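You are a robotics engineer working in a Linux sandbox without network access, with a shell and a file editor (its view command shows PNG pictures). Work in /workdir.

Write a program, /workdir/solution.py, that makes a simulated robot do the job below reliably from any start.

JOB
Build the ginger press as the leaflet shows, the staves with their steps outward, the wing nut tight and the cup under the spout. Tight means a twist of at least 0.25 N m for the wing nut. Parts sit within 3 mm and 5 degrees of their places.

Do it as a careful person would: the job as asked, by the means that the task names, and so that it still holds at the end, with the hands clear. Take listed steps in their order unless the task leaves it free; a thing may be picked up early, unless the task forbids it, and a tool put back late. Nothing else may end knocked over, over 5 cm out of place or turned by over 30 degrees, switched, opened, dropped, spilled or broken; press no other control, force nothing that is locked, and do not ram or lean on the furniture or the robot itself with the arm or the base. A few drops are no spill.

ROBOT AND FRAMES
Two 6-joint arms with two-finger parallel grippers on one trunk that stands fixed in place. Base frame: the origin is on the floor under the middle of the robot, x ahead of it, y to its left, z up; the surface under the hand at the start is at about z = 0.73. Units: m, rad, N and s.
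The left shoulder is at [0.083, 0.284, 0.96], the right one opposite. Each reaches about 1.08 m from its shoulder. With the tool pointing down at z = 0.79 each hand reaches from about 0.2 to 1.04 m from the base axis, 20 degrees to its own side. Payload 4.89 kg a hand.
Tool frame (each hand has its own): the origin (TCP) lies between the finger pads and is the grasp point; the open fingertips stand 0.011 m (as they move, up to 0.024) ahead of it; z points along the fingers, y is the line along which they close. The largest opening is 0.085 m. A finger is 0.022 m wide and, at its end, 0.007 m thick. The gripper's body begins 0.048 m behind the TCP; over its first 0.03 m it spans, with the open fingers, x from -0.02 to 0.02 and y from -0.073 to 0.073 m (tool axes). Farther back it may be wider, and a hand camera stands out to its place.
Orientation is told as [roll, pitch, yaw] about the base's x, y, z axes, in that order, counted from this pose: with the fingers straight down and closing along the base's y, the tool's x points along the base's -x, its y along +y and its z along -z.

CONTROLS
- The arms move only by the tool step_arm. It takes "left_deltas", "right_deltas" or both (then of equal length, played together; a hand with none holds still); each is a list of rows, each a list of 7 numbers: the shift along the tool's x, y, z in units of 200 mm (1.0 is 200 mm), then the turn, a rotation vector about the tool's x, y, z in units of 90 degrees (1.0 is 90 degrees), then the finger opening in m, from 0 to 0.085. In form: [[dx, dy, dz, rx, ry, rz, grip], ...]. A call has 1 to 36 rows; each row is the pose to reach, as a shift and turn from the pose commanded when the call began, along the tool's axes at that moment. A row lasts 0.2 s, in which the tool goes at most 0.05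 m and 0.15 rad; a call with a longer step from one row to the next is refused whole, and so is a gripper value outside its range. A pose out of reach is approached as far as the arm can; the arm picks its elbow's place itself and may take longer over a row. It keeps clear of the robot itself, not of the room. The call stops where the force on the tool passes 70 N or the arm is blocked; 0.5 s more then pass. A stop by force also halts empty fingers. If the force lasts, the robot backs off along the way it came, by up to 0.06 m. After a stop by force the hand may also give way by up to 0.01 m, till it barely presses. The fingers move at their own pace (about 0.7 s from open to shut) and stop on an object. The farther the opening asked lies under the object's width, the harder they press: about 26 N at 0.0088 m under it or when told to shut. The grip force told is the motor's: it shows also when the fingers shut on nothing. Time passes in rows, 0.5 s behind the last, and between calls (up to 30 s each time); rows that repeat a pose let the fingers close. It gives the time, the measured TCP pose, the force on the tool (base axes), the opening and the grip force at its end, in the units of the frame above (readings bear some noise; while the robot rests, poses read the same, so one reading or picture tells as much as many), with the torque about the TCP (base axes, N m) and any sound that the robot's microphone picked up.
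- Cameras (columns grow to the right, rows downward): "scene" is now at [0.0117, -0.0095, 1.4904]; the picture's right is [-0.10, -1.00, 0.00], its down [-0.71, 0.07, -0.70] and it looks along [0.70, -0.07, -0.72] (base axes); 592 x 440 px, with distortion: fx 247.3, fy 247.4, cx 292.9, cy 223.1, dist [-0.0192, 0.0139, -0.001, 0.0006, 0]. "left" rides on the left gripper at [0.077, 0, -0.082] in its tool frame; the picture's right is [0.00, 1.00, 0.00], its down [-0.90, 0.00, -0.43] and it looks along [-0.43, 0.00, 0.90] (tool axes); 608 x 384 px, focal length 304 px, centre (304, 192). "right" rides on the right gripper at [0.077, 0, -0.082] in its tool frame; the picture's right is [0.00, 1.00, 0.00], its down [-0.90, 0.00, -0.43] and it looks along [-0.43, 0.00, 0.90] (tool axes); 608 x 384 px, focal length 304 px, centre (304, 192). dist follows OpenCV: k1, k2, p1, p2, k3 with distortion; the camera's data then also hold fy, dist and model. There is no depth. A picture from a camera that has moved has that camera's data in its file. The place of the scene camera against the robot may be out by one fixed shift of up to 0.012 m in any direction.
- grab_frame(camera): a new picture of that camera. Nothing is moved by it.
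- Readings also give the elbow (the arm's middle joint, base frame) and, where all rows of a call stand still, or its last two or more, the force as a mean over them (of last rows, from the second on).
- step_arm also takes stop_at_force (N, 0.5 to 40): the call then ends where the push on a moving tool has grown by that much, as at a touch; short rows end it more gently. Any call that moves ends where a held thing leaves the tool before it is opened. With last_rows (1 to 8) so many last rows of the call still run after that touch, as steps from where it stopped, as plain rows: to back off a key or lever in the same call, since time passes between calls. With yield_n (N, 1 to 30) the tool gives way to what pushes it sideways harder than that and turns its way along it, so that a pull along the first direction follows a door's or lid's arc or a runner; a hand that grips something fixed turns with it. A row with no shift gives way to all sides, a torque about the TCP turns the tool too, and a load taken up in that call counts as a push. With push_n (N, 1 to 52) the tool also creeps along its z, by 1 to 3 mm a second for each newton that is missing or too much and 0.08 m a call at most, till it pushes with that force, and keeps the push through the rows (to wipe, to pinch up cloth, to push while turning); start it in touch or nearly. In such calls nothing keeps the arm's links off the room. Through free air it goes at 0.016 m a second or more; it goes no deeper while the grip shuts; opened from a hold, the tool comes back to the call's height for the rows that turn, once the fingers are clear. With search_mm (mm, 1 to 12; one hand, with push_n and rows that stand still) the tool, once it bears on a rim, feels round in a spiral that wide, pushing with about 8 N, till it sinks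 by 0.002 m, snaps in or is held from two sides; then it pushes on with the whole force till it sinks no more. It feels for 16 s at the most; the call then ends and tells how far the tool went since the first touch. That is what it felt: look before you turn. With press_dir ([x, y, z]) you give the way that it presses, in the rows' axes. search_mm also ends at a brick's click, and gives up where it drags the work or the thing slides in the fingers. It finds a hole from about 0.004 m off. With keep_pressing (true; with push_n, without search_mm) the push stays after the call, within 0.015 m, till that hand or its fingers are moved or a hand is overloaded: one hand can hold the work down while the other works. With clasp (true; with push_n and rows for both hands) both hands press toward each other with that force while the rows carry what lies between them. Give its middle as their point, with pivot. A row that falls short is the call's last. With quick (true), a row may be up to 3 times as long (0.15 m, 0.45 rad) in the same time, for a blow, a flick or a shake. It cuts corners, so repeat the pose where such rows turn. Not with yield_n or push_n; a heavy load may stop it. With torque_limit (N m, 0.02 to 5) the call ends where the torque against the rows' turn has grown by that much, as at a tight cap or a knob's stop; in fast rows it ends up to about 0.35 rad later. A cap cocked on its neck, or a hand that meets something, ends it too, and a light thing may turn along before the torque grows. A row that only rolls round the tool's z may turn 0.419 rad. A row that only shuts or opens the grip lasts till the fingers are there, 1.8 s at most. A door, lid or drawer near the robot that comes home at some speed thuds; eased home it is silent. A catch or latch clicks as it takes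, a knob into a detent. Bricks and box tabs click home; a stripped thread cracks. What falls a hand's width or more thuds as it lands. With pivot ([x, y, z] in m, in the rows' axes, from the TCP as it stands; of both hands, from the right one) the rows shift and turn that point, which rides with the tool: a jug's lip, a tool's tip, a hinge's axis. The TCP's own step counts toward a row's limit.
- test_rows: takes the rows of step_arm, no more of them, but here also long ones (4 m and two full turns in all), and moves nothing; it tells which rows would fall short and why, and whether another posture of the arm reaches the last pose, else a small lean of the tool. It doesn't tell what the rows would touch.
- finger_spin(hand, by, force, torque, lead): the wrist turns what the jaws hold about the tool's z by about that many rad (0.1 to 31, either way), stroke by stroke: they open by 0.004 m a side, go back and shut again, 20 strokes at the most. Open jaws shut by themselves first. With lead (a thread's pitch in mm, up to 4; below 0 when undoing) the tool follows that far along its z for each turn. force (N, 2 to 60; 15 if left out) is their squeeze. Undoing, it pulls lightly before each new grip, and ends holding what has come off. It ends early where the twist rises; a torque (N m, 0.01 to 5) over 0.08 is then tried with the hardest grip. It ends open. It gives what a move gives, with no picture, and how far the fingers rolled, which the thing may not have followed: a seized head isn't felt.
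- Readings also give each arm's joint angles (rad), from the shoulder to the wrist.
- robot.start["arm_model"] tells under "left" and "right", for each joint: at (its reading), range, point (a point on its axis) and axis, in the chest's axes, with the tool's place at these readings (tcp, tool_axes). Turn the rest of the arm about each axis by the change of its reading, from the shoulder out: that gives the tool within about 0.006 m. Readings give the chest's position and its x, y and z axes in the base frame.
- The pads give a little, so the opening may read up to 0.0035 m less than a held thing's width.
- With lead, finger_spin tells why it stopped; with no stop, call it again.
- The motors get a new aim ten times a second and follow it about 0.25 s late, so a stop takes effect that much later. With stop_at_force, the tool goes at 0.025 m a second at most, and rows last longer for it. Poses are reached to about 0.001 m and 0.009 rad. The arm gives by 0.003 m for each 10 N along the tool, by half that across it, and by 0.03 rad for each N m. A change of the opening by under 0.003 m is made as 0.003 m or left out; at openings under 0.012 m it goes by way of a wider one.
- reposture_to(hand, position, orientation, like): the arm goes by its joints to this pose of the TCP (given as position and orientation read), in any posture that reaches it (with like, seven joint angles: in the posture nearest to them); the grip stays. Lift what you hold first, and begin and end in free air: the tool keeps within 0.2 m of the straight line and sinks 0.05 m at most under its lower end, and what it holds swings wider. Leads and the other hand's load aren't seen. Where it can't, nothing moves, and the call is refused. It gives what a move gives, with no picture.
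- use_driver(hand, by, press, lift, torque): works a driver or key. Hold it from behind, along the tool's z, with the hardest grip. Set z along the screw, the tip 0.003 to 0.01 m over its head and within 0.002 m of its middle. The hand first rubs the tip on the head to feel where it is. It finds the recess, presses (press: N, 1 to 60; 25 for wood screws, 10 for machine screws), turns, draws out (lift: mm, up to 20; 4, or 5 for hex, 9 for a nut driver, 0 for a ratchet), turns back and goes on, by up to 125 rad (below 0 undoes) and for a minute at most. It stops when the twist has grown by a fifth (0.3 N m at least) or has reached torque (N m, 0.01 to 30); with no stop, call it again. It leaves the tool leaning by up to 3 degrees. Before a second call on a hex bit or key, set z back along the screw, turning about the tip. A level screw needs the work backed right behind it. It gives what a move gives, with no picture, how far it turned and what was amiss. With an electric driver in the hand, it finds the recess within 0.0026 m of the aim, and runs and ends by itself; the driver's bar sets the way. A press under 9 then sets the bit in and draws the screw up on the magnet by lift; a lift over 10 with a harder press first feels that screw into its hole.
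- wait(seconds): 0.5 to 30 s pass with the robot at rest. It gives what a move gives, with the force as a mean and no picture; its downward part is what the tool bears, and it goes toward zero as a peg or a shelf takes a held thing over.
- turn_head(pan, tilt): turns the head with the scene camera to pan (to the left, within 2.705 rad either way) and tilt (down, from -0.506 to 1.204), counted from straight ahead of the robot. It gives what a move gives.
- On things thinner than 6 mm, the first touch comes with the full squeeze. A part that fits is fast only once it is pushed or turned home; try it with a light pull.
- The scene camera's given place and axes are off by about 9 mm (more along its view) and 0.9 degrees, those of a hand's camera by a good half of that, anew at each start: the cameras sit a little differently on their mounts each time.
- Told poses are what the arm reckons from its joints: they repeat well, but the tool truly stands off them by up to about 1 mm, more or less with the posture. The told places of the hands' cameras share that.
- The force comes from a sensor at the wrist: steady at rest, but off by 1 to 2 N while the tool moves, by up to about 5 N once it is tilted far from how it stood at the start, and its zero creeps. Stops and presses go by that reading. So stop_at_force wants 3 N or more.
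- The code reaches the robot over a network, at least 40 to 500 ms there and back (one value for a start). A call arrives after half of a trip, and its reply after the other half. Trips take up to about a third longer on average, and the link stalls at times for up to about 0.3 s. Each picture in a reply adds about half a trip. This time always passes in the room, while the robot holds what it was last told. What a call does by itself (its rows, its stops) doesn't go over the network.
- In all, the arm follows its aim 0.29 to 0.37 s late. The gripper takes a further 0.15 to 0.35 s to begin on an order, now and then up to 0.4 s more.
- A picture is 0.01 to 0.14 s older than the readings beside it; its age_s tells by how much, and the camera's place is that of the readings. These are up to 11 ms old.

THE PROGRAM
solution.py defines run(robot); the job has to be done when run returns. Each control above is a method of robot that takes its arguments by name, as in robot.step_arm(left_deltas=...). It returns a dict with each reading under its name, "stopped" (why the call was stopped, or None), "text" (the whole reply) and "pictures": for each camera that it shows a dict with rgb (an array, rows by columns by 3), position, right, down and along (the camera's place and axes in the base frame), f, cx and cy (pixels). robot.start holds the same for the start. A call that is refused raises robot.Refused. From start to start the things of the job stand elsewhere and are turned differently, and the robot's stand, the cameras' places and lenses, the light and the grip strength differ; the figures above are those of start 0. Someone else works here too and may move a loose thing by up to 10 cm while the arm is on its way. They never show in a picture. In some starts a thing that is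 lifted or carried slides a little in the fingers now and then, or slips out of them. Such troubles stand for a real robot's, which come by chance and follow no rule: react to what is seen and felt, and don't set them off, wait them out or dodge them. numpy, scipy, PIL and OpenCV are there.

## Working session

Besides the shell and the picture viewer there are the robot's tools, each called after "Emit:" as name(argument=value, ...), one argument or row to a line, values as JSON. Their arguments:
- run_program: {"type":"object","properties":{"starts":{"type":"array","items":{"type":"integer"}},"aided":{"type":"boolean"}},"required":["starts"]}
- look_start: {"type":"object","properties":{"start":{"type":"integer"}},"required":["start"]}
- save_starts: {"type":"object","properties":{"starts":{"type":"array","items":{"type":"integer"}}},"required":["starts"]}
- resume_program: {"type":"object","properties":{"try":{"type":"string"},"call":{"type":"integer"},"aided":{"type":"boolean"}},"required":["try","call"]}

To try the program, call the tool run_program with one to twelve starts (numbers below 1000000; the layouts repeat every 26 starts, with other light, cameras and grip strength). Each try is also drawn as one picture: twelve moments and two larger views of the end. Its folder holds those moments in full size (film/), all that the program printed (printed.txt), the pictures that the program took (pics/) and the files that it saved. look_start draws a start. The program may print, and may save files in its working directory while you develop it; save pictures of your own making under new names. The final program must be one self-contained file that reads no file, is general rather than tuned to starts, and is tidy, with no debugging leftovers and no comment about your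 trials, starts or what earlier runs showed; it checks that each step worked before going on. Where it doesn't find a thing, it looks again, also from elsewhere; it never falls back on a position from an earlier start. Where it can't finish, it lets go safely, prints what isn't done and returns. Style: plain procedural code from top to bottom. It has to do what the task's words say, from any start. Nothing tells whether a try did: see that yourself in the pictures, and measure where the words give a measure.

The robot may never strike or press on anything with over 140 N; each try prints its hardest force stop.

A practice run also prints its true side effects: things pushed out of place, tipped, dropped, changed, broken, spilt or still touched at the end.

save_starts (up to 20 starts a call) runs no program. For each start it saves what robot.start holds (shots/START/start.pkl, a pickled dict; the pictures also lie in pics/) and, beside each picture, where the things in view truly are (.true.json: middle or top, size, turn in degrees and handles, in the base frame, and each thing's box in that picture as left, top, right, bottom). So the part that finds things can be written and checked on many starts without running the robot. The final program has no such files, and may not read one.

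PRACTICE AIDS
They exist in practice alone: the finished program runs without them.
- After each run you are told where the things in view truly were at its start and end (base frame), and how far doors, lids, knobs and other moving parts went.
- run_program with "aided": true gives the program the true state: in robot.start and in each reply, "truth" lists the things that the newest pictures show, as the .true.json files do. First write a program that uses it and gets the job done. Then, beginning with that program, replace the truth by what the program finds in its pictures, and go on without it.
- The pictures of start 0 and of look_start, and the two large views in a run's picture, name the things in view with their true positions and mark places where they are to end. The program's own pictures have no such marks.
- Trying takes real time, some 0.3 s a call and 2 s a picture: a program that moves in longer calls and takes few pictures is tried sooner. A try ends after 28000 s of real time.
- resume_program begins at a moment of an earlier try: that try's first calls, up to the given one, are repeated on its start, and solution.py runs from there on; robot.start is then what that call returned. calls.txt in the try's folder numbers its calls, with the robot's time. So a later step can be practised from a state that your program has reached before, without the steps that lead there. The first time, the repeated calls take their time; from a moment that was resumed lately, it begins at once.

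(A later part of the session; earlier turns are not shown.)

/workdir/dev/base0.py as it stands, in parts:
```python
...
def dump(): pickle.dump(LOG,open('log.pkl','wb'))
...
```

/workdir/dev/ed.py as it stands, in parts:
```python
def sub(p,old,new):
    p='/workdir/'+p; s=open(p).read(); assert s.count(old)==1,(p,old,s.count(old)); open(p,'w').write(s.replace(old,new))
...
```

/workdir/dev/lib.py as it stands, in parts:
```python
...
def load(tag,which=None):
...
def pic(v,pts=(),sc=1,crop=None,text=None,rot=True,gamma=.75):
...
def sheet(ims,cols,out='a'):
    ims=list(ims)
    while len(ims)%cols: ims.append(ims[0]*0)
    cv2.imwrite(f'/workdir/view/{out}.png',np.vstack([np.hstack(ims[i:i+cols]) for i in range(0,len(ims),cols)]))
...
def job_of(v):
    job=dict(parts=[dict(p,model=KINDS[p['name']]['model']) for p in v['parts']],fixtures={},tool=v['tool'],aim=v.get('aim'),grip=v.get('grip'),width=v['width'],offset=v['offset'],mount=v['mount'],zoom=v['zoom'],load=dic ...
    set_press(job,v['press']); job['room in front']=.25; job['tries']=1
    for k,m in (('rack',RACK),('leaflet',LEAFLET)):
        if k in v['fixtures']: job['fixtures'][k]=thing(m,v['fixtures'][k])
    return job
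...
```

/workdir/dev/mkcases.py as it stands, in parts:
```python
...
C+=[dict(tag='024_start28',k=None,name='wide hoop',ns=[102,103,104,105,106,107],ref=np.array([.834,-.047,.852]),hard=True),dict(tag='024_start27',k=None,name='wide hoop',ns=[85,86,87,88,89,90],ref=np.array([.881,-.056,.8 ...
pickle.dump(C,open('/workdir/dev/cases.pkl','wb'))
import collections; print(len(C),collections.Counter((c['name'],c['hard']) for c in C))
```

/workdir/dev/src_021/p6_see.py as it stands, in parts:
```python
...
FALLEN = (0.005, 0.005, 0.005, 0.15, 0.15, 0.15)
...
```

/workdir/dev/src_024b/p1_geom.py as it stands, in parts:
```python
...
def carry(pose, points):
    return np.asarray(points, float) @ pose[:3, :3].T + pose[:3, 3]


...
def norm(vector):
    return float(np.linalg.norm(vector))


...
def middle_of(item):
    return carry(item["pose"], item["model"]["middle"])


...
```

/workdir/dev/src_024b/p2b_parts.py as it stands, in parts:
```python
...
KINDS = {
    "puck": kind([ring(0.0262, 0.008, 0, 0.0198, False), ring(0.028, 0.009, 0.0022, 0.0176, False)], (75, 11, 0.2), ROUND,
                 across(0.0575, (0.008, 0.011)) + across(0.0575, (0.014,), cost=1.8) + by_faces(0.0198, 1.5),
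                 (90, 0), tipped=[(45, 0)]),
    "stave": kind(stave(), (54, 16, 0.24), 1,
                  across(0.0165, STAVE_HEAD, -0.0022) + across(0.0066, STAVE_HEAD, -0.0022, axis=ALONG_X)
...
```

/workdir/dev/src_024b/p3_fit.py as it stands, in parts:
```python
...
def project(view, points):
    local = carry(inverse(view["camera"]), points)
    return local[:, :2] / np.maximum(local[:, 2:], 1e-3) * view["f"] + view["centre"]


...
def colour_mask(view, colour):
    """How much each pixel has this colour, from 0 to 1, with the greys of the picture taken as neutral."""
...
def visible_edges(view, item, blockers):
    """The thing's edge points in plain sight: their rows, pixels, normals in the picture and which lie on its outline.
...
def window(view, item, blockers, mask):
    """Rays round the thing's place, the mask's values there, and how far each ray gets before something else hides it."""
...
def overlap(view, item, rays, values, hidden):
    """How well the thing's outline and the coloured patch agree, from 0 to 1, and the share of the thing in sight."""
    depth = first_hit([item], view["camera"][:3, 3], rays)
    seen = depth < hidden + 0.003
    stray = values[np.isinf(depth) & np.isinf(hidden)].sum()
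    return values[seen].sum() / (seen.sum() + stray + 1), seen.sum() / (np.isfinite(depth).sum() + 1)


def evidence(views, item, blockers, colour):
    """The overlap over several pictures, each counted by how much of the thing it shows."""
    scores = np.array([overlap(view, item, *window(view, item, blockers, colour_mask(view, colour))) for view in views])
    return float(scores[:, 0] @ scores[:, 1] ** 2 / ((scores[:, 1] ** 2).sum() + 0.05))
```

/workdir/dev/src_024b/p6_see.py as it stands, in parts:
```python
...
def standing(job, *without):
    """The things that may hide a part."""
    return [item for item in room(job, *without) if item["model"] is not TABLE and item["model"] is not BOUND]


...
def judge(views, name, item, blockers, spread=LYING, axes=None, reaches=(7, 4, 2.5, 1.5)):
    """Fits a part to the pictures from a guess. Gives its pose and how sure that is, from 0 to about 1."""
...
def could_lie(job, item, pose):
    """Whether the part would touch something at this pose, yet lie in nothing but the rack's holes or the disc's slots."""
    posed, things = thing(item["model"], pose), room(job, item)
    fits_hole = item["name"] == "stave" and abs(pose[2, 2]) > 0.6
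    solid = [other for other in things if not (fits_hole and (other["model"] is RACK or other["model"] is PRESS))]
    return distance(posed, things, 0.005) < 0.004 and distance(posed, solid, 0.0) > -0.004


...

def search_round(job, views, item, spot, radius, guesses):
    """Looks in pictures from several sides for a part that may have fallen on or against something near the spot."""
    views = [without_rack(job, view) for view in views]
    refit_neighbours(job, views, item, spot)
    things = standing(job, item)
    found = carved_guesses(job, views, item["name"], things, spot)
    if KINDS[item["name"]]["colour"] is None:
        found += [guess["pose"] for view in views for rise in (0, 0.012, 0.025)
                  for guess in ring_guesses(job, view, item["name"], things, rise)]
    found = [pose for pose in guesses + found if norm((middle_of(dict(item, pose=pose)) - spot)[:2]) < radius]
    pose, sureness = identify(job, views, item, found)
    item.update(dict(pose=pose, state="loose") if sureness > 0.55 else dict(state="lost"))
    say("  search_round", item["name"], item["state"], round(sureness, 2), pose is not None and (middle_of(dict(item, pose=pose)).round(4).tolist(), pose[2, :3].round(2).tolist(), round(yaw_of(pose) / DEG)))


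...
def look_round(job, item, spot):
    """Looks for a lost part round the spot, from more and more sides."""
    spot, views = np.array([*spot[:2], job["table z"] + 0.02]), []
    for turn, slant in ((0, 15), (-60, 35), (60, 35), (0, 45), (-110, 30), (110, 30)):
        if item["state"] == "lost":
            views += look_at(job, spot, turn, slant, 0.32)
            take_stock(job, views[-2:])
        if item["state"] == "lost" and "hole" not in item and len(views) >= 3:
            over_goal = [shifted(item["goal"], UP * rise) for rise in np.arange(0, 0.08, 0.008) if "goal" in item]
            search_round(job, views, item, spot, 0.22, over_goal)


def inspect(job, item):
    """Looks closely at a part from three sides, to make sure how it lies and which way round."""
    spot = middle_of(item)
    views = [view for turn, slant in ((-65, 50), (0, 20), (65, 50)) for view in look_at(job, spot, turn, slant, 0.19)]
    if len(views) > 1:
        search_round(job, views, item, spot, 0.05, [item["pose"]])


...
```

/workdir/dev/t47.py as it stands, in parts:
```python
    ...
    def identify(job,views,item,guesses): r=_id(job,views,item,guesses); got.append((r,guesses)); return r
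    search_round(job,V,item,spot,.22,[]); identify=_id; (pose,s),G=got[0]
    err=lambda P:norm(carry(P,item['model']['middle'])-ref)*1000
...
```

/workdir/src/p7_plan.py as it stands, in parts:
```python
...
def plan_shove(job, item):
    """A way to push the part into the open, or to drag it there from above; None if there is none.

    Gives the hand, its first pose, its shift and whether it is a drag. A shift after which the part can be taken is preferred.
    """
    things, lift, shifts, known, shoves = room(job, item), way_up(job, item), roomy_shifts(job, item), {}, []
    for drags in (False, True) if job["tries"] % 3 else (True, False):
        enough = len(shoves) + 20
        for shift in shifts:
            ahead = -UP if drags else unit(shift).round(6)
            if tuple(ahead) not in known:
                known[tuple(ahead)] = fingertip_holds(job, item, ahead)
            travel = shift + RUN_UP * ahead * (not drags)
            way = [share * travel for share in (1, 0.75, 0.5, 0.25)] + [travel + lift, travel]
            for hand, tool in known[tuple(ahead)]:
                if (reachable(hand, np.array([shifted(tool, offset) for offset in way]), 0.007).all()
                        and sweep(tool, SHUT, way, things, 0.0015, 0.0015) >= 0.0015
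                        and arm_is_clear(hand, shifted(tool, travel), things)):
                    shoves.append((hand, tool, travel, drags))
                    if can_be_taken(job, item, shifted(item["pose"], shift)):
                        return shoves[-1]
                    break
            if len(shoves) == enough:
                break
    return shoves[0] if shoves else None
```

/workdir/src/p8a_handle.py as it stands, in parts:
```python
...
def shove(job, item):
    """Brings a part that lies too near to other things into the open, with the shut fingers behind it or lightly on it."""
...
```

```bash
cd /workdir && grep -h "shove\|  drag" runs/0{19,20,21,24}_start*/out.txt | cut -c1-150 | head -30; grep -l "shove" runs/0{19,20}_start*/out.txt; sed -n '/^def roomy_pushes/,/^def tips_behind/p' dev/src_021/p7_plan.py; cat /tmp/mc1.txt | tail -n +13
```

```text
  shove ('right', [0.925, -0.034, 0.759], [0.037, 0.01])
  shove ('left', [0.723, 0.071, 0.755], [0.08, -0.021])
  shove ('left', [0.723, 0.071, 0.755], [0.08, -0.021])
  shove ('left', [0.723, 0.071, 0.755], [0.08, -0.021])
  shove ('left', [0.723, 0.071, 0.755], [0.08, -0.021])
  shove ('left', [0.723, 0.071, 0.754], [0.08, -0.021])
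  shove ('left', [0.723, 0.071, 0.755], [0.08, -0.021])
  shove ('left', [0.723, 0.071, 0.755], [0.08, -0.021])
  shove ('left', [0.723, 0.071, 0.755], [0.08, -0.021])
  shove ('left', [0.723, 0.071, 0.755], [0.08, -0.021])
  shove ('left', [0.723, 0.071, 0.755], [0.08, -0.021])
  shove ('left', [0.723, 0.071, 0.755], [0.08, -0.021])
  shove ('left', [0.723, 0.071, 0.755], [0.08, -0.021])
  shove ('left', [0.723, 0.071, 0.755], [0.08, -0.021])
  shove ('left', [0.723, 0.071, 0.755], [0.08, -0.021])
  shove ('left', [0.723, 0.071, 0.755], [0.08, -0.021])
  shove ('left', [0.723, 0.071, 0.755], [0.08, -0.021])
  shove ('left', [0.723, 0.071, 0.755], [0.08, -0.021])
  shove ('left', [0.723, 0.071, 0.755], [0.08, -0.021])
  shove ('left', [0.723, 0.071, 0.755], [0.08, -0.021])
  shove ('left', [0.723, 0.071, 0.755], [0.08, -0.021])
  shove ('right', [0.925, -0.181, 0.768], [0.059, 0.059])
  shove None
  shove None
  shove None
  shove None
  shove None
  shove None
  shove None
  shove None
runs/019_start0/out.txt
runs/019_start20/out.txt
def roomy_pushes(job, item):
    """Level pushes along which the part would slide freely and stay on the table, those that win most room first."""
    things, points = standing(job, item), carry(item["pose"], item["model"]["points"][::8])
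    clutter = np.vstack([carry(other["pose"], other["model"]["points"][::3]) for other in things])
    clutter = clutter[clutter[:, 2] > job["table z"] + 0.004, :2]
    pushes, from_edge = [], inland(job, points[:, 0].min())
    for angle in np.arange(0, 360, 15) * DEG:
        for length in (0.015, 0.03, 0.045, 0.06, 0.075):
            push = length * level(angle)
            moved = thing(item["model"], shifted(item["pose"], push + 0.002 * UP))
            if from_edge + push[0] < min(from_edge - 0.002, 0.06) or distance(moved, things, 0.0) < -0.001:
                break
            free = np.linalg.norm((points + push)[:, None, :2] - clutter, axis=2).min(1)
            pushes.append((np.minimum(free, 0.05).mean() - 0.1 * length + job["dice"].uniform(0, 0.003), push))
    return [push for _, push in sorted(pushes, key=lambda entry: -entry[0]) if norm(push) > 0.02]


def tips_behind(item, push):
```

```bash
cd /workdir && for t in 024_start26 024_start33; do grep -n -A3 "  drag" runs/$t/out.txt | grep -v "  v[0-9]" | cut -c1-170; grep -n "search_round wing\|^wing nut" runs/$t/out.txt | cut -c1-200; done; cat /tmp/mc1.txt | tail -n +13
```

```text
348:  drag ('left', [0.963, 0.007, 0.779], [-0.5, 0.0, -0.87], [0.0, 0.065])
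349-   # 517 step_arm STOP stopped in row 10 (left hand): the force on the tool changed by as much as was asked; the  
350-  touch 3.0 [0.3, -0.1, 1.5]
351-SETBACK there was no room to take the wing nut
--
358:  drag ('right', [0.958, 0.007, 0.787], [-0.5, 0.0, -0.87], [-0.0, -0.045])
359-   # 538 step_arm STOP stopped in row 10 (right hand): the force on the tool changed by as much as was asked; the 
360-  touch 3.8 [-1.4, 0.4, 1.5]
361-SETBACK there was no room to take the wing nut
--
372:  drag ('right', [0.959, 0.007, 0.787], [-0.5, 0.0, -0.87], [-0.0, -0.045])
373-  touch 4.1 [-1.1, 1.3, -5.1]
374-SETBACK there was no room to take the wing nut
357:  search_round wing nut loose 0.76 ([0.9617, 0.0127, 0.7429], [-0.01, 0.79, -0.61], 155)
366:  search_round wing nut loose 0.75 ([0.9624, 0.0126, 0.743], [0.01, -0.78, -0.62], -25)
371:  search_round wing nut loose 0.75 ([0.962, 0.013, 0.7431], [0.01, -0.79, -0.61], -25)
381:  search_round wing nut loose 0.83 ([0.9565, 0.0009, 0.7428], [-0.0, 1.0, 0.0], 155)
382:wing nut t=1272 call 576 ('table', [0.725, -0.173, 0.742]) r c=7.80 w=57.4 at [0, 3, 16] lean 60/60 up1 sp 54/127 roll -140/-35 op 68.4 drop 0.0 rel 75.4
390:wing nut t=1329 call 597 ('table', [0.678, -0.06, 0.73]) r c=4.30 w=57.4 at [0, 0, 19] lean 30/60 up1 sp 229/49 roll -80/36 op 75.4 drop 0.0 rel 75.4
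398:wing nut t=1358 call 613 press l c=0.16 w=24.0 at [0, 0, 12] lean 0/0 up0 sp 144/35 roll 27/-2 op 42.0 drop -1.0 rel 42.0
337:  drag ('right', [0.919, 0.055, 0.778], [-0.71, 0.0, -0.71], [0.023, -0.087])
338-   # 502 step_arm STOP stopped in row 9 (right hand): the force on the tool changed by as much as was asked; the  
339-  touch 2.3 [0.0, -0.7, 2.2]
340-SETBACK there was no room to take the wing nut
--
347:  drag ('left', [0.938, 0.057, 0.78], [-0.26, 0.0, -0.97], [0.018, 0.018])
348-   # 522 step_arm STOP stopped in row 11 (left hand): the force on the tool changed by as much as was asked; the  
349-  touch 5.5 [0.6, 0.8, 0.1]
350-SETBACK there was no room to take the wing nut
346:  search_round wing nut loose 0.81 ([0.9303, 0.0608, 0.742], [-0.3, 0.95, -0.01], -49)
356:  search_round wing nut loose 0.8 ([0.9469, 0.0782, 0.742], [-0.29, 0.96, -0.0], -49)
357:wing nut t=1428 call 532 ('table', [0.751, -0.113, 0.742]) l c=4.44 w=22.0 at [5, 3, 11] lean 13/30 up0 sp 19/166 roll -37/-31 op 40.0 drop 0.0 rel 40.0
365:wing nut t=1476 call 548 ('table', [0.738, -0.24, 0.73]) r c=4.68 w=57.4 at [0, 0, 19] lean 30/60 up1 sp 308/124 roll 17/52 op 75.4 drop 0.0 rel 75.4
376:  search_round wing nut loose 0.78 ([0.6838, -0.1529, 0.7445], [0.0, -0.0, 1.0], -141)
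377:wing nut t=1518 call 565 press l c=0.38 w=24.0 at [0, 0, 12] lean 0/0 up0 sp 79/56 roll 72/3 op 42.0 drop -1.0 rel 42.0
```

```bash
cd /workdir && export OMP_NUM_THREADS=1; pgrep -fa t41; (timeout 570 python3 dev/t41.py 2 60 > /tmp/mc2.txt 2>&1 &) ; timeout 570 python3 dev/t41.py 3 60 > /tmp/mc3.txt 2>&1; cat /tmp/mc1.txt /tmp/mc2.txt /tmp/mc3.txt | grep -c .;  cat /tmp/mc1.txt /tmp/mc2.txt /tmp/mc3.txt | grep "drag\|push\|DEAD\|Error" | cut -c1-230
```

```text
10446 timeout 550 python3 dev/t41.py 1 40
140
1 start16 wing nut [-61, 28, -57] tilt0 ['push l lean30 [-0.068, -0.068]', 'ok 0.5'] 29s
10 start8 puck [92, 150, -70] tilt0 ['drag l lean0 [-0.006, 0.024]', 'drag l lean0 [0.013, -0.022]', 'drag l lean0 [-0.012, 0.022]', 'drag l lean0 [0.006, -0.024]', 'drag l lean0 [0.0, 0.025]', 'LOOP'] 84s
12 start16 cup [98, 19, -58] tilt0 ['drag l lean30 [0.023, 0.087]', 'ok 1.5'] 48s
37 start9 puck [68, -10, -62] tilt0 ['drag r lean30 [0.064, -0.064]', 'ok 2.7'] 95s
2 start24 stave [-143, 283, -52] tilt90 ['push r lean45 [-0.022, -0.022]', 'ok 4.4'] 14s
4 start15 cup [102, 8, -56] tilt90 ['push l lean30 [0.016, -0.027]', 'ok 2.2'] 64s
8 start9 stave [34, -40, -64] tilt90 ['drag r lean60 [0.064, -0.064]', 'ok 7.2'] 47s
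13 start9 block [-70, -6, -64] tilt0 ['push r lean30 [-0.048, 0.083]', 'ok 1.2'] 49s
15 start8 stave [84, 1, -41] tilt0 ['drag l lean15 [0.039, 0.022]', 'ok 1.8'] 31s
17 start12 stave [85, -33, -72] tilt90 ['drag r lean45 [0.046, -0.046]', 'ok 6.8'] 52s
19 start37 stave [101, -14, -75] tilt90 ['push r lean30 [0.036, 0.061]', 'ok 5.6'] 5s
31 start37 stave [63, -43, -33] tilt0 ['drag r lean30 [0.063, -0.017]', 'ok 2.3'] 56s
37 start25 block [101, 70, -72] tilt0 ['push l lean30 [0.031, 0.0]', 'ok 4.7'] 15s
3 start25 stave [111, -16, -72] tilt90 ['drag r lean30 [0.006, -0.024]', 'ok 6.1'] 35s
9 start16 block [102, -100, -72] tilt0 ['push r lean30 [-0.0, -0.096]', 'ok 3.2'] 4s
10 start18 washer [-86, -51, -75] tilt0 ['drag r lean15 [-0.064, 0.064]', 'ok 0.9'] 60s
16 start19 wing nut [31, 58, -57] tilt0 ['push l lean45 [-0.083, 0.048]', 'ok 0.4'] 50s
17 start23 stave [-103, -92, -72] tilt90 ['push r lean15 [-0.025, 0.093]', 'ok 3.1'] 26s
24 start15 wing nut [3, -87, -60] tilt90 ['drag r lean60 [-0.023, -0.087]', 'ok 6.5'] 36s
```

```bash
cd /workdir && cat > /tmp/q.py <<'EOF'
import glob,re,collections
S=collections.defaultdict(list); R=collections.defaultdict(list)
for f in sorted(glob.glob('/workdir/runs/02[0-4]_start*/out.txt')):
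    cur=None
    for l in open(f):
        m=re.match(r'^([a-z ]+) t=\d+ call',l)
        if m: cur=m.group(1)
        m=re.match(r'^  seated \d \[(.*?)\]',l)
        if m: S[cur].append(max(float(x) for x in re.findall(r'[01]\.\d+',m.group(1))))
        m=re.match(r'^  search_round ([a-z ]+) (loose|lost) ([\d.]+)',l)
        if m: R[m.group(1)].append(float(m.group(3)))
for k,v in S.items(): v=sorted(v); print('seated',k,len(v),v[:8],v[len(v)//2])
for k,v in R.items(): print('round',k,[int(x*100) for x in sorted(v)])
EOF
python3 /tmp/q.py; for r in 019 020; do for d in runs/${r}_start*; do echo -n "$(basename $d):$(grep -c 'SETBACK.*slipped' $d/out.txt) "; done; echo; done
```

```text
seated puck 54 [0.68, 0.71, 0.73, 0.73, 0.73, 0.73, 0.73, 0.73] 0.76
seated stave 258 [0.4, 0.43, 0.46, 0.5, 0.5, 0.51, 0.64, 0.67] 0.81
seated wide hoop 21 [0.55, 0.56, 0.59, 0.62, 0.63, 0.64, 0.66, 0.67] 0.71
seated narrow hoop 20 [0.57, 0.63, 0.63, 0.64, 0.67, 0.69, 0.7, 0.71] 0.71
seated plate 20 [0.69, 0.74, 0.75, 0.76, 0.77, 0.78, 0.78, 0.79] 0.8
seated block 19 [0.6, 0.65, 0.65, 0.66, 0.68, 0.68, 0.69, 0.7] 0.71
seated washer 18 [0.71, 0.71, 0.74, 0.75, 0.75, 0.75, 0.75, 0.75] 0.76
seated wing nut 19 [0.68, 0.68, 0.7, 0.71, 0.71, 0.72, 0.72, 0.73] 0.74
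seated cup 24 [0.59, 0.59, 0.61, 0.61, 0.62, 0.62, 0.62, 0.63] 0.66
round wide hoop [0, 0, 0, 0, 0, 0, 0, 0, 0, 0, 0, 0, 0, 0, 0, 0, 31, 31, 31, 33, 35, 36, 38, 38, 38, 39, 42, 42, 44, 46, 46, 46, 69, 71, 71, 71, 72, 72, 73, 73, 73, 74, 74, 74, 74, 74, 75, 75, 75, 75, 75, 76, 76, 77, 77, 77, 77, 78, 79, 80, 81, 82, 83, 83, 83, 83, 83, 84, 84, 84, 84, 84, 85, 85, 85, 85, 86, 86, 87, 87, 88]
round narrow hoop [5, 5, 5, 16, 55, 56, 56, 61, 61, 68, 71, 73]
round cup [65, 67, 71, 71, 72, 73, 75]
round stave [0, 0, 0, 0, 0, 0, 0, 0, 0, 0, 0, 0, 0, 0, 0, 0, 0, 0, 0, 0, 0, 0, 0, 0, 0, 0, 0, 0, 0, 10, 11, 12, 13, 13, 16, 17, 18, 19, 20, 20, 21, 21, 22, 23, 23, 23, 23, 24, 24, 24, 27, 28, 28, 31, 33, 44, 45, 49, 50, 54, 72, 74, 76, 77, 77, 78, 78, 81, 81, 82, 82, 82, 82, 82, 82, 82, 83, 83, 83, 83, 83, 83, 83, 84, 84, 84, 84, 84, 84, 84, 84, 84, 84, 84, 84, 84, 84, 84, 85, 85, 85, 85, 85, 85, 85, 85, 85, 85, 85, 85, 85, 85, 85, 85, 85, 85, 85, 85, 85, 86, 86, 86, 86, 86, 86, 86, 86, 86, 86, 86, 86, 86, 86, 86, 86, 86, 86, 86, 86, 86, 86, 86, 86, 86, 86, 86, 86, 87, 87, 87, 87, 87, 87, 87, 87, 87, 87, 87, 87, 87, 87, 87, 87, 87, 87, 87, 87, 87, 87, 88, 88, 88, 88, 88, 88, 88, 88, 88, 88, 88, 88, 88, 88, 89, 89, 89, 89, 89, 89, 90, 90, 91]
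round puck [68, 70, 72, 73, 73, 73, 73, 73, 73, 73, 73, 73, 74, 74, 74, 74, 74, 74, 74, 74, 74, 74, 74, 74, 74, 74, 75, 75, 75, 75, 75, 75, 76, 76, 77, 77, 78]
round plate [78, 82, 83, 87, 88, 91, 92]
round washer [0, 0, 0, 0, 0, 0, 0, 0, 0, 0, 0, 0, 0, 0, 0, 0, 0, 0, 0, 0, 0, 0, 0, 0, 0, 0, 0, 0, 43, 53, 55, 79, 81, 87, 90, 92, 93]
round wing nut [75, 75, 76, 78, 80, 81, 82, 83]
round block [6, 72, 72, 72, 77, 79, 82, 84, 85]
019_start0:4 019_start1:0 019_start2:0 019_start20:4 019_start6:0 019_start7:1 
020_start11:0 020_start12:0 020_start13:0 020_start15:0 020_start16:0 020_start17:1 020_start18:0 020_start19:0 020_start4:0 020_start5:0 020_start8:1 020_start9:2 
```

```bash
cd /workdir && cat > /tmp/e2.py <<'EOF'
exec(open('/workdir/dev/ed.py').read())
sub('src/p6_see.py','def search_round(job, views, item, spot, radius, guesses):','def search_round(job, views, item, spot, radius, guesses, enough):')
sub('src/p6_see.py','if sureness > 0.55 else dict(state="lost"))','if sureness > enough else dict(state="lost"))')
sub('src/p6_see.py','search_round(job, views, item, spot, 0.22, over_goal)','search_round(job, views, item, spot, 0.22, over_goal, 0.64 - 0.03 * len(views))')
sub('src/p6_see.py','search_round(job, views, item, spot, 0.05, [item["pose"]])','search_round(job, views, item, spot, 0.05, [item["pose"]], 0.5)')
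sub('src/p7_plan.py','''    return shoves[0] if shoves else None''','''    return max(shoves, key=lambda shove: norm(shove[2]) * job["dice"].uniform(), default=None)''')
sub('dev/t45.py','spot,.22,[]);','spot,.22,[],.46);')
sub('dev/t47.py','spot,.22,[]);','spot,.22,[],.46);')
sub('dev/mkcases.py',"pickle.dump(C,","seen=set(); D=[]\nfor c in C:\n    key=(c['tag'],c['name'],tuple((c['ref']*50).round()))\n    if key not in seen: seen.add(key); D.append(c)\nC=D\npickle.dump(C,")
EOF
python3 /tmp/e2.py; export OMP_NUM_THREADS=1; python3 dev/mkcases.py; (timeout 500 python3 dev/t47.py 0/2 hard > /tmp/r0.txt 2>&1 &) ; timeout 500 python3 dev/t47.py 1/2 hard > /tmp/r1.txt 2>&1; sleep 20; cat /tmp/r0.txt /tmp/r1.txt
```

```text
88 Counter({('stave', False): 18, ('stave', True): 14, ('wide hoop', False): 10, ('puck', False): 8, ('cup', False): 5, ('wing nut', False): 5, ('plate', False): 5, ('narrow hoop', True): 4, ('washer', False): 4, ('block', False): 4, ('wide hoop', True): 3, ('puck', True): 2, ('block', True): 2, ('washer', True): 2, ('narrow hoop', False): 1, ('plate', True): 1})
020_start11 wide hoop 4 guesses 44 near 1 sure 0.80 err 0 18s 
020_start18 wide hoop 4 guesses 36 near 1 sure 0.74 err 0 16s 
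020_start9 wide hoop 4 guesses 40 near 1 sure 0.80 err 0 13s 
021_start21 puck 3 guesses 2 near 12 sure 0.78 err 0 2s 
021_start23 wide hoop 3 guesses 23 near 1 sure 0.79 err 1 9s 
021_start24 wide hoop 4 guesses 37 near 1 sure 0.82 err 0 10s 
021_start25 stave 3 guesses 2 near 2 sure 0.82 err 1 5s 
021_start31 stave 3 guesses 1 near 7 sure 0.77 err 0 2s 
021_start34 stave 3 guesses 1 near 5 sure 0.86 err 0 6s 
021_start37 stave 3 guesses 4 near 0 sure 0.81 err 0 4s 
024_start28 wide hoop 4 guesses 39 near 1 sure 0.81 err 0 11s 
024_start32 wide hoop 4 guesses 43 near 1 sure 0.76 err 0 12s 
024_start33 stave 3 guesses 0 near 999 sure 0.00 err 999 1s MISS
024_start33 block 3 guesses 2 near 3 sure 0.78 err 1 2s 
024_start36 stave 3 guesses 4 near 3 sure 0.80 err 0 4s 
024_start36 stave 3 guesses 4 near 2 sure 0.52 err 213 12s MISS
024_start36 wide hoop 4 guesses 44 near 1 sure 0.85 err 0 12s 
024_start28 wide hoop 4 guesses 8 near 4 sure 0.75 err 2 6s 
024_start36 washer 4 guesses 3 near 10 sure 0.44 err 142 7s MISS
020_start12 narrow hoop 3 guesses 23 near 2 sure 0.68 err 1 29s 
020_start5 wide hoop 4 guesses 41 near 1 sure 0.85 err 0 16s 
021_start21 puck 3 guesses 1 near 6 sure 0.74 err 0 1s 
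021_start21 stave 3 guesses 3 near 2 sure 0.85 err 0 4s 
021_start24 stave 3 guesses 1 near 1 sure 0.87 err 0 3s 
021_start24 narrow hoop 3 guesses 21 near 0 sure 0.61 err 1 20s 
021_start31 stave 3 guesses 2 near 18 sure 0.73 err 1 7s 
021_start31 block 3 guesses 1 near 3 sure 0.81 err 0 2s 
021_start37 stave 3 guesses 1 near 2 sure 0.84 err 3 4s 
024_start28 stave 3 guesses 1 near 1 sure 0.83 err 1 2s 
024_start29 stave 3 guesses 3 near 2 sure 0.81 err 1 4s 
024_start32 plate 3 guesses 6 near 4 sure 0.77 err 0 5s 
024_start33 narrow hoop 3 guesses 15 near 6 sure 0.73 err 1 13s 
024_start33 washer 3 guesses 1 near 3 sure 0.81 err 0 1s 
024_start36 stave 3 guesses 1 near 8 sure 0.84 err 2 5s 
024_start36 wide hoop 4 guesses 37 near 1 sure 0.77 err 0 12s 
024_start46 wide hoop 4 guesses 37 near 1 sure 0.90 err 0 12s 
024_start27 wide hoop 4 guesses 8 near 2 sure 0.59 err 1 26s 
```

```bash
cd /workdir && cat > dev/t48.py <<'EOF'
# shows the guesses of search_round for cases: t48.py tag name
exec(open('/workdir/dev/lib.py').read())
if os.path.exists('/tmp/over.py'): exec(open('/tmp/over.py').read())
C=pickle.load(open('/workdir/dev/cases.pkl','rb')); ims=[]
for tag,name,k in eval(sys.argv[1]):
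    c=[c for c in C if c['tag']==tag and c['name']==name and c['hard']][k]
    V=load(c['tag'],c['ns']); job=job_of(V[0]); item=job['parts'][c['k']] if c['k'] is not None else [p for p in job['parts'] if p['name']==c['name']][0]
    item['state']='lost'; spot=np.array([*middle_of(item)[:2],job['table z']+.02]); got=[]; _id=identify
    def identify(job,views,item,guesses): r=_id(job,views,item,guesses); got.append((r,guesses,views)); return r
    search_round(job,V,item,spot,.22,[],.46); identify=_id; (pose,s),G,W=got[0]; things=standing(job,item)
    print(c['ns'],c['ref'].round(3))
    for g in G:
        p,su=judge(W,name,dict(item,pose=g),things,FALLEN); it=dict(item,pose=p); print('  guess',carry(g,item['model']['middle']).round(3),'->',middle_of(it).round(3),round(su,2),'ev',round(evidence(W,it,things,KINDS[name]['colour']),2),could_lie(job,item,p),[np.round(overlap(v,it,*window(v,it,things,colour_mask(v,KINDS[name]['colour']))),2).tolist() for v in W])
    for at in (c['ref'],carry(pose,item['model']['middle'])):
        row=[pic(v,[visible_edges(v,dict(item,pose=pose),things)[1][::3]],sc=2,crop=(*project(v,at[None])[0],130,130)) for v in V]; ims+=row+[row[0]*0]*(6-len(row))
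sheet(ims,6)
EOF
OMP_NUM_THREADS=1 python3 dev/t48.py "[('024_start36','stave',1),('024_start36','washer',0)]"
```

```text
    identify stave 1 0.84
  search_round stave loose 0.84 ([0.6661, 0.1767, 0.7723], [-0.0, 0.0, 1.0], -5)
[46, 47, 48] [0.666 0.177 0.77 ]
  guess [0.666 0.176 0.778] -> [0.666 0.177 0.773] 0.72 ev 0.8 True [[0.8, 0.89], [0.8, 0.75], [0.85, 0.88]]
    identify washer 2 0.51
    identify washer 16 0.53
    identify washer 16 0.55
  search_round washer loose 0.55 ([0.8603, -0.0719, 0.7441], [0.01, -0.03, -1.0], 59)
[153, 154, 155, 156, 157, 158] [ 0.861 -0.072  0.744]
  guess [ 0.861 -0.072  0.745] -> [ 0.861 -0.072  0.744] 0.46 ev 0.41 True [[0.71, 0.25], [0.0, 0.0], [0.31, 0.97], [0.4, 0.43], [0.76, 0.5], [0.42, 0.99]]
  guess [ 0.82  -0.027  0.872] -> [ 0.821 -0.028  0.871] 0.39 ev 0.66 False [[0.91, 0.64], [0.8, 0.68], [0.62, 0.54], [0.42, 0.25], [0.09, 0.28], [0.51, 0.62]]
```

View /workdir/view/a.png

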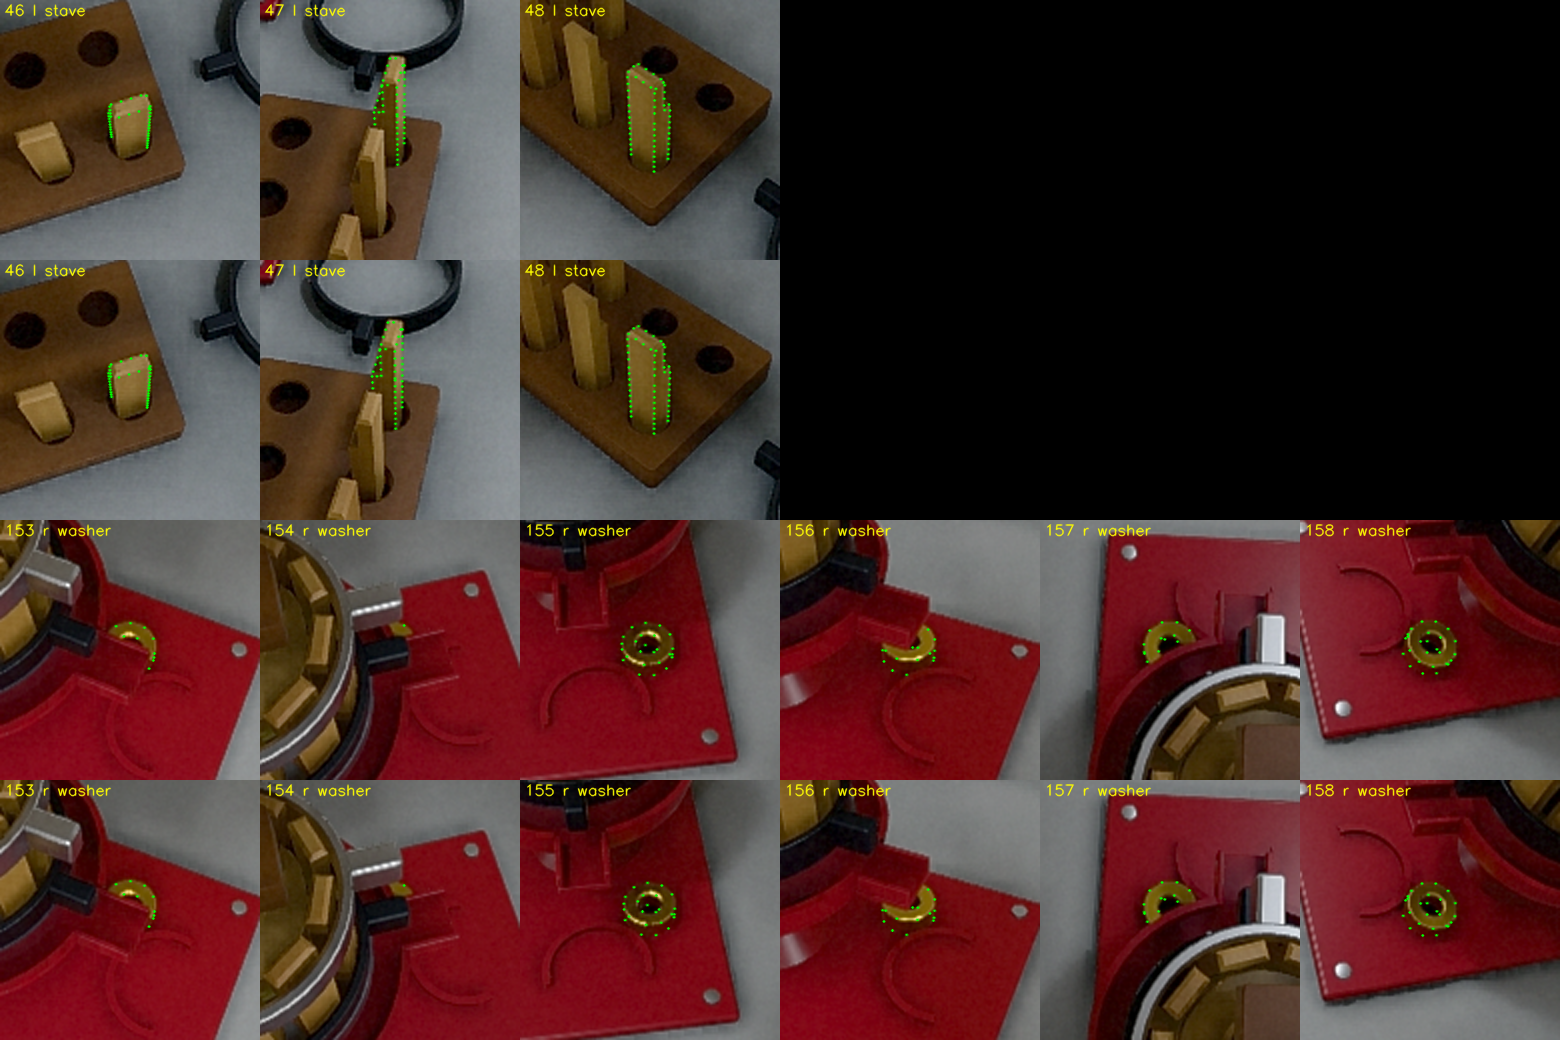

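```bash
cd /workdir && OMP_NUM_THREADS=1 python3 dev/t48.py "[('024_start36','stave',2),('024_start33','stave',0)]" 2>&1 | tail -20
```

```text
    identify stave 4 0.52
    identify stave 16 0.52
    identify stave 16 0.52
  search_round stave loose 0.52 ([0.9424, -0.121, 0.7557], [-1.0, -0.0, -0.0], -32)
[83, 84, 85] [0.817 0.032 0.835]
  guess [0.817 0.034 0.835] -> [0.817 0.032 0.832] 0.51 ev 0.87 True [[0.8, 0.91], [0.92, 0.87], [0.94, 0.9]]
  guess [ 0.941 -0.116  0.765] -> [ 0.939 -0.119  0.763] 0.61 ev 0.8 False [[0.0, 0.0], [0.86, 0.9], [0.79, 0.99]]
  guess [ 0.94  -0.117  0.764] -> [ 0.942 -0.118  0.76 ] 0.55 ev 0.82 False [[0.0, 0.0], [0.97, 0.87], [0.74, 0.91]]
  guess [ 0.941 -0.115  0.764] -> [ 0.944 -0.114  0.766] 0.53 ev 0.8 False [[0.0, 0.0], [0.94, 0.91], [0.71, 0.95]]
    identify stave 0 0.0
  search_round stave lost 0.0 False
[39, 40, 41] [0.868 0.094 0.834]
Traceback (most recent call last):
  File "/workdir/dev/t48.py", line 14, in <module>
    for at in (c['ref'],carry(pose,item['model']['middle'])):
                        ~~~~~^^^^^^^^^^^^^^^^^^^^^^^^^^^^^^
  File "<string>", line 39, in carry
TypeError: 'NoneType' object is not subscriptable
```

View /workdir/view/a.png

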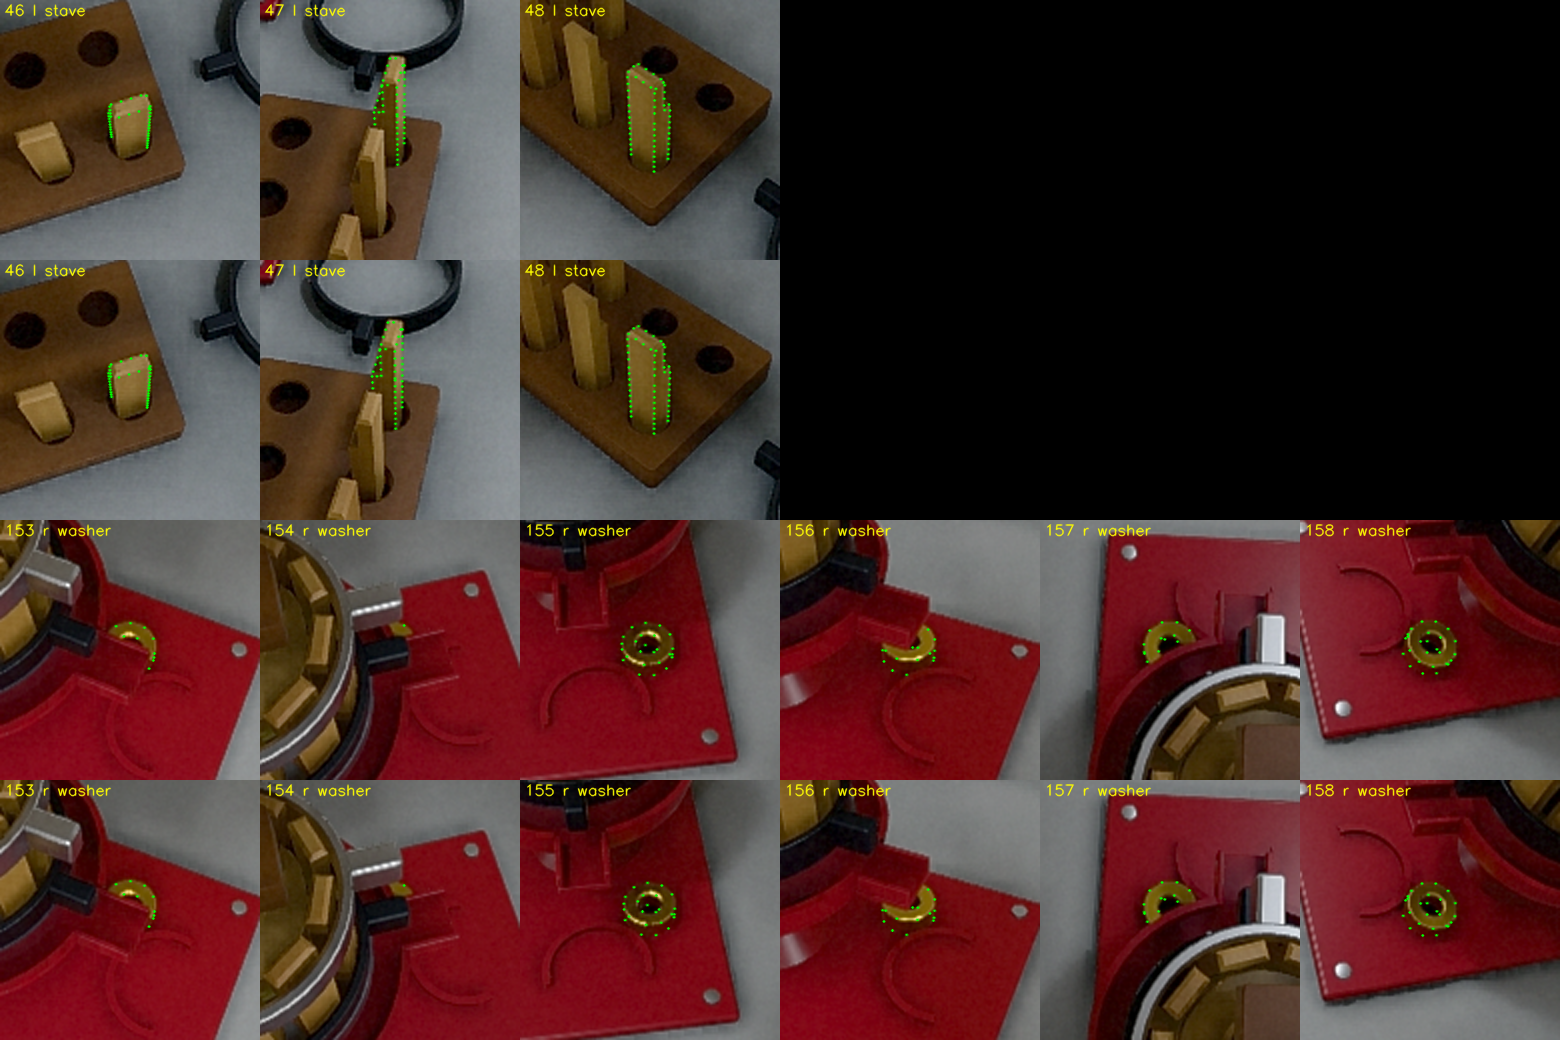

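```bash
cd /workdir && sed -i 's/    for at in (c\[.ref.\],carry/    pose=item["pose"] if pose is None else pose\n    for at in (c["ref"],carry/' dev/t48.py && OMP_NUM_THREADS=1 python3 dev/t48.py "[('024_start36','stave',2),('024_start33','stave',0)]" 2>&1 | tail -3; grep -n -B6 -A22 "  v83 " runs/024_start36/out.txt | cut -c1-160 | grep -v "anchor"; grep -n -B6 -A12 "  v39 " runs/024_start33/out.txt | cut -c1-160 | grep -v anchor
```

```text
    identify stave 0 0.0
  search_round stave lost 0.0 False
[39, 40, 41] [0.868 0.094 0.834]
188-    v82 r call 289
190-  in hand 2 0.85 0.85 [-0.8, -0.2, 0.7] [-0.1, 0.5, 1.0] foot [0.1, 0.1, -0.7] w 16.4
191-   # 291 step_arm STOP stopped in row 11 (left hand): the held thing left the tool; the commanded pose is now the 
192-SETBACK the stave slipped out of the left hand
193:    v83 l call 294
194-    v84 l call 296
195-    v85 l call 299
196-    identify stave 12 0.87
197-  search_round stave loose 0.87 ([0.8172, 0.032, 0.8347], [-0.01, 0.0, 1.0], 107)
198-    v86 l call 301
199-    v87 l call 303
200-    v88 l call 305
201-    identify stave 2 0.87
202-  search_round stave loose 0.87 ([0.8172, 0.0322, 0.835], [-0.0, 0.0, 1.0], 106)
203-already in place stave
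204-stave t=736 call 305 press l c=2.57 w=16.5 at [-2, 0, 75] lean 0/0 up0 sp 288/43 roll -2/-122 op 34.5 drop 10.5 rel 34.5
205-    v89 l call 307
206-  rack 0.8 [0.3, 0.1, -0.3, 0.0]
207-  seen stave 0.91 [-0.3, 0.1, -0.3] [0.1, -0.2, 0.4]
208-  grip 16.5 16.4 20.8 [0.5, -1.3, 0.7] [0.8, 0.4, 0.0]
209-    v90 l call 316
211-    v91 r call 317
213-  in hand 2 0.82 0.82 [0.6, -0.6, 1.5] [0.2, -0.7, 0.3] foot [-0.9, 0.6, -1.5] w 16.4
214-  entry [0.0, 0.0, 0.0] off [-0.2, -0.3, 10.2] False [0.2, -0.1, -0.3]
215-    v92 l call 325
57-    v38 r call 122
59-  in hand 2 0.84 0.84 [0.6, -0.5, -0.9] [-1.2, -0.3, -0.4] foot [-0.2, 1.1, 0.9] w 16.4
60-INJECT stave [0.8663, 0.0953, 0.9011]
61-SETBACK the stave slipped out of the left hand
62:    v39 l call 130
63-    v40 l call 132
64-    v41 l call 135
65-    identify stave 10 0.78
66-  search_round stave loose 0.78 ([0.8682, 0.094, 0.8335], [0.0, 0.01, 1.0], 0)
67-    v42 l call 138
68-    v43 l call 140
69-    v44 l call 142
70-    identify stave 2 0.84
71-  search_round stave loose 0.84 ([0.8682, 0.0939, 0.8337], [-0.0, -0.0, 1.0], 2)
72-already in place stave
73-stave t=402 call 142 press l c=2.36 w=16.5 at [-2, 0, 75] lean 0/0 up0 sp 297/47 roll -1/-56 op 34.5 drop 10.5 rel 34.5
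74-    v45 l call 144
```

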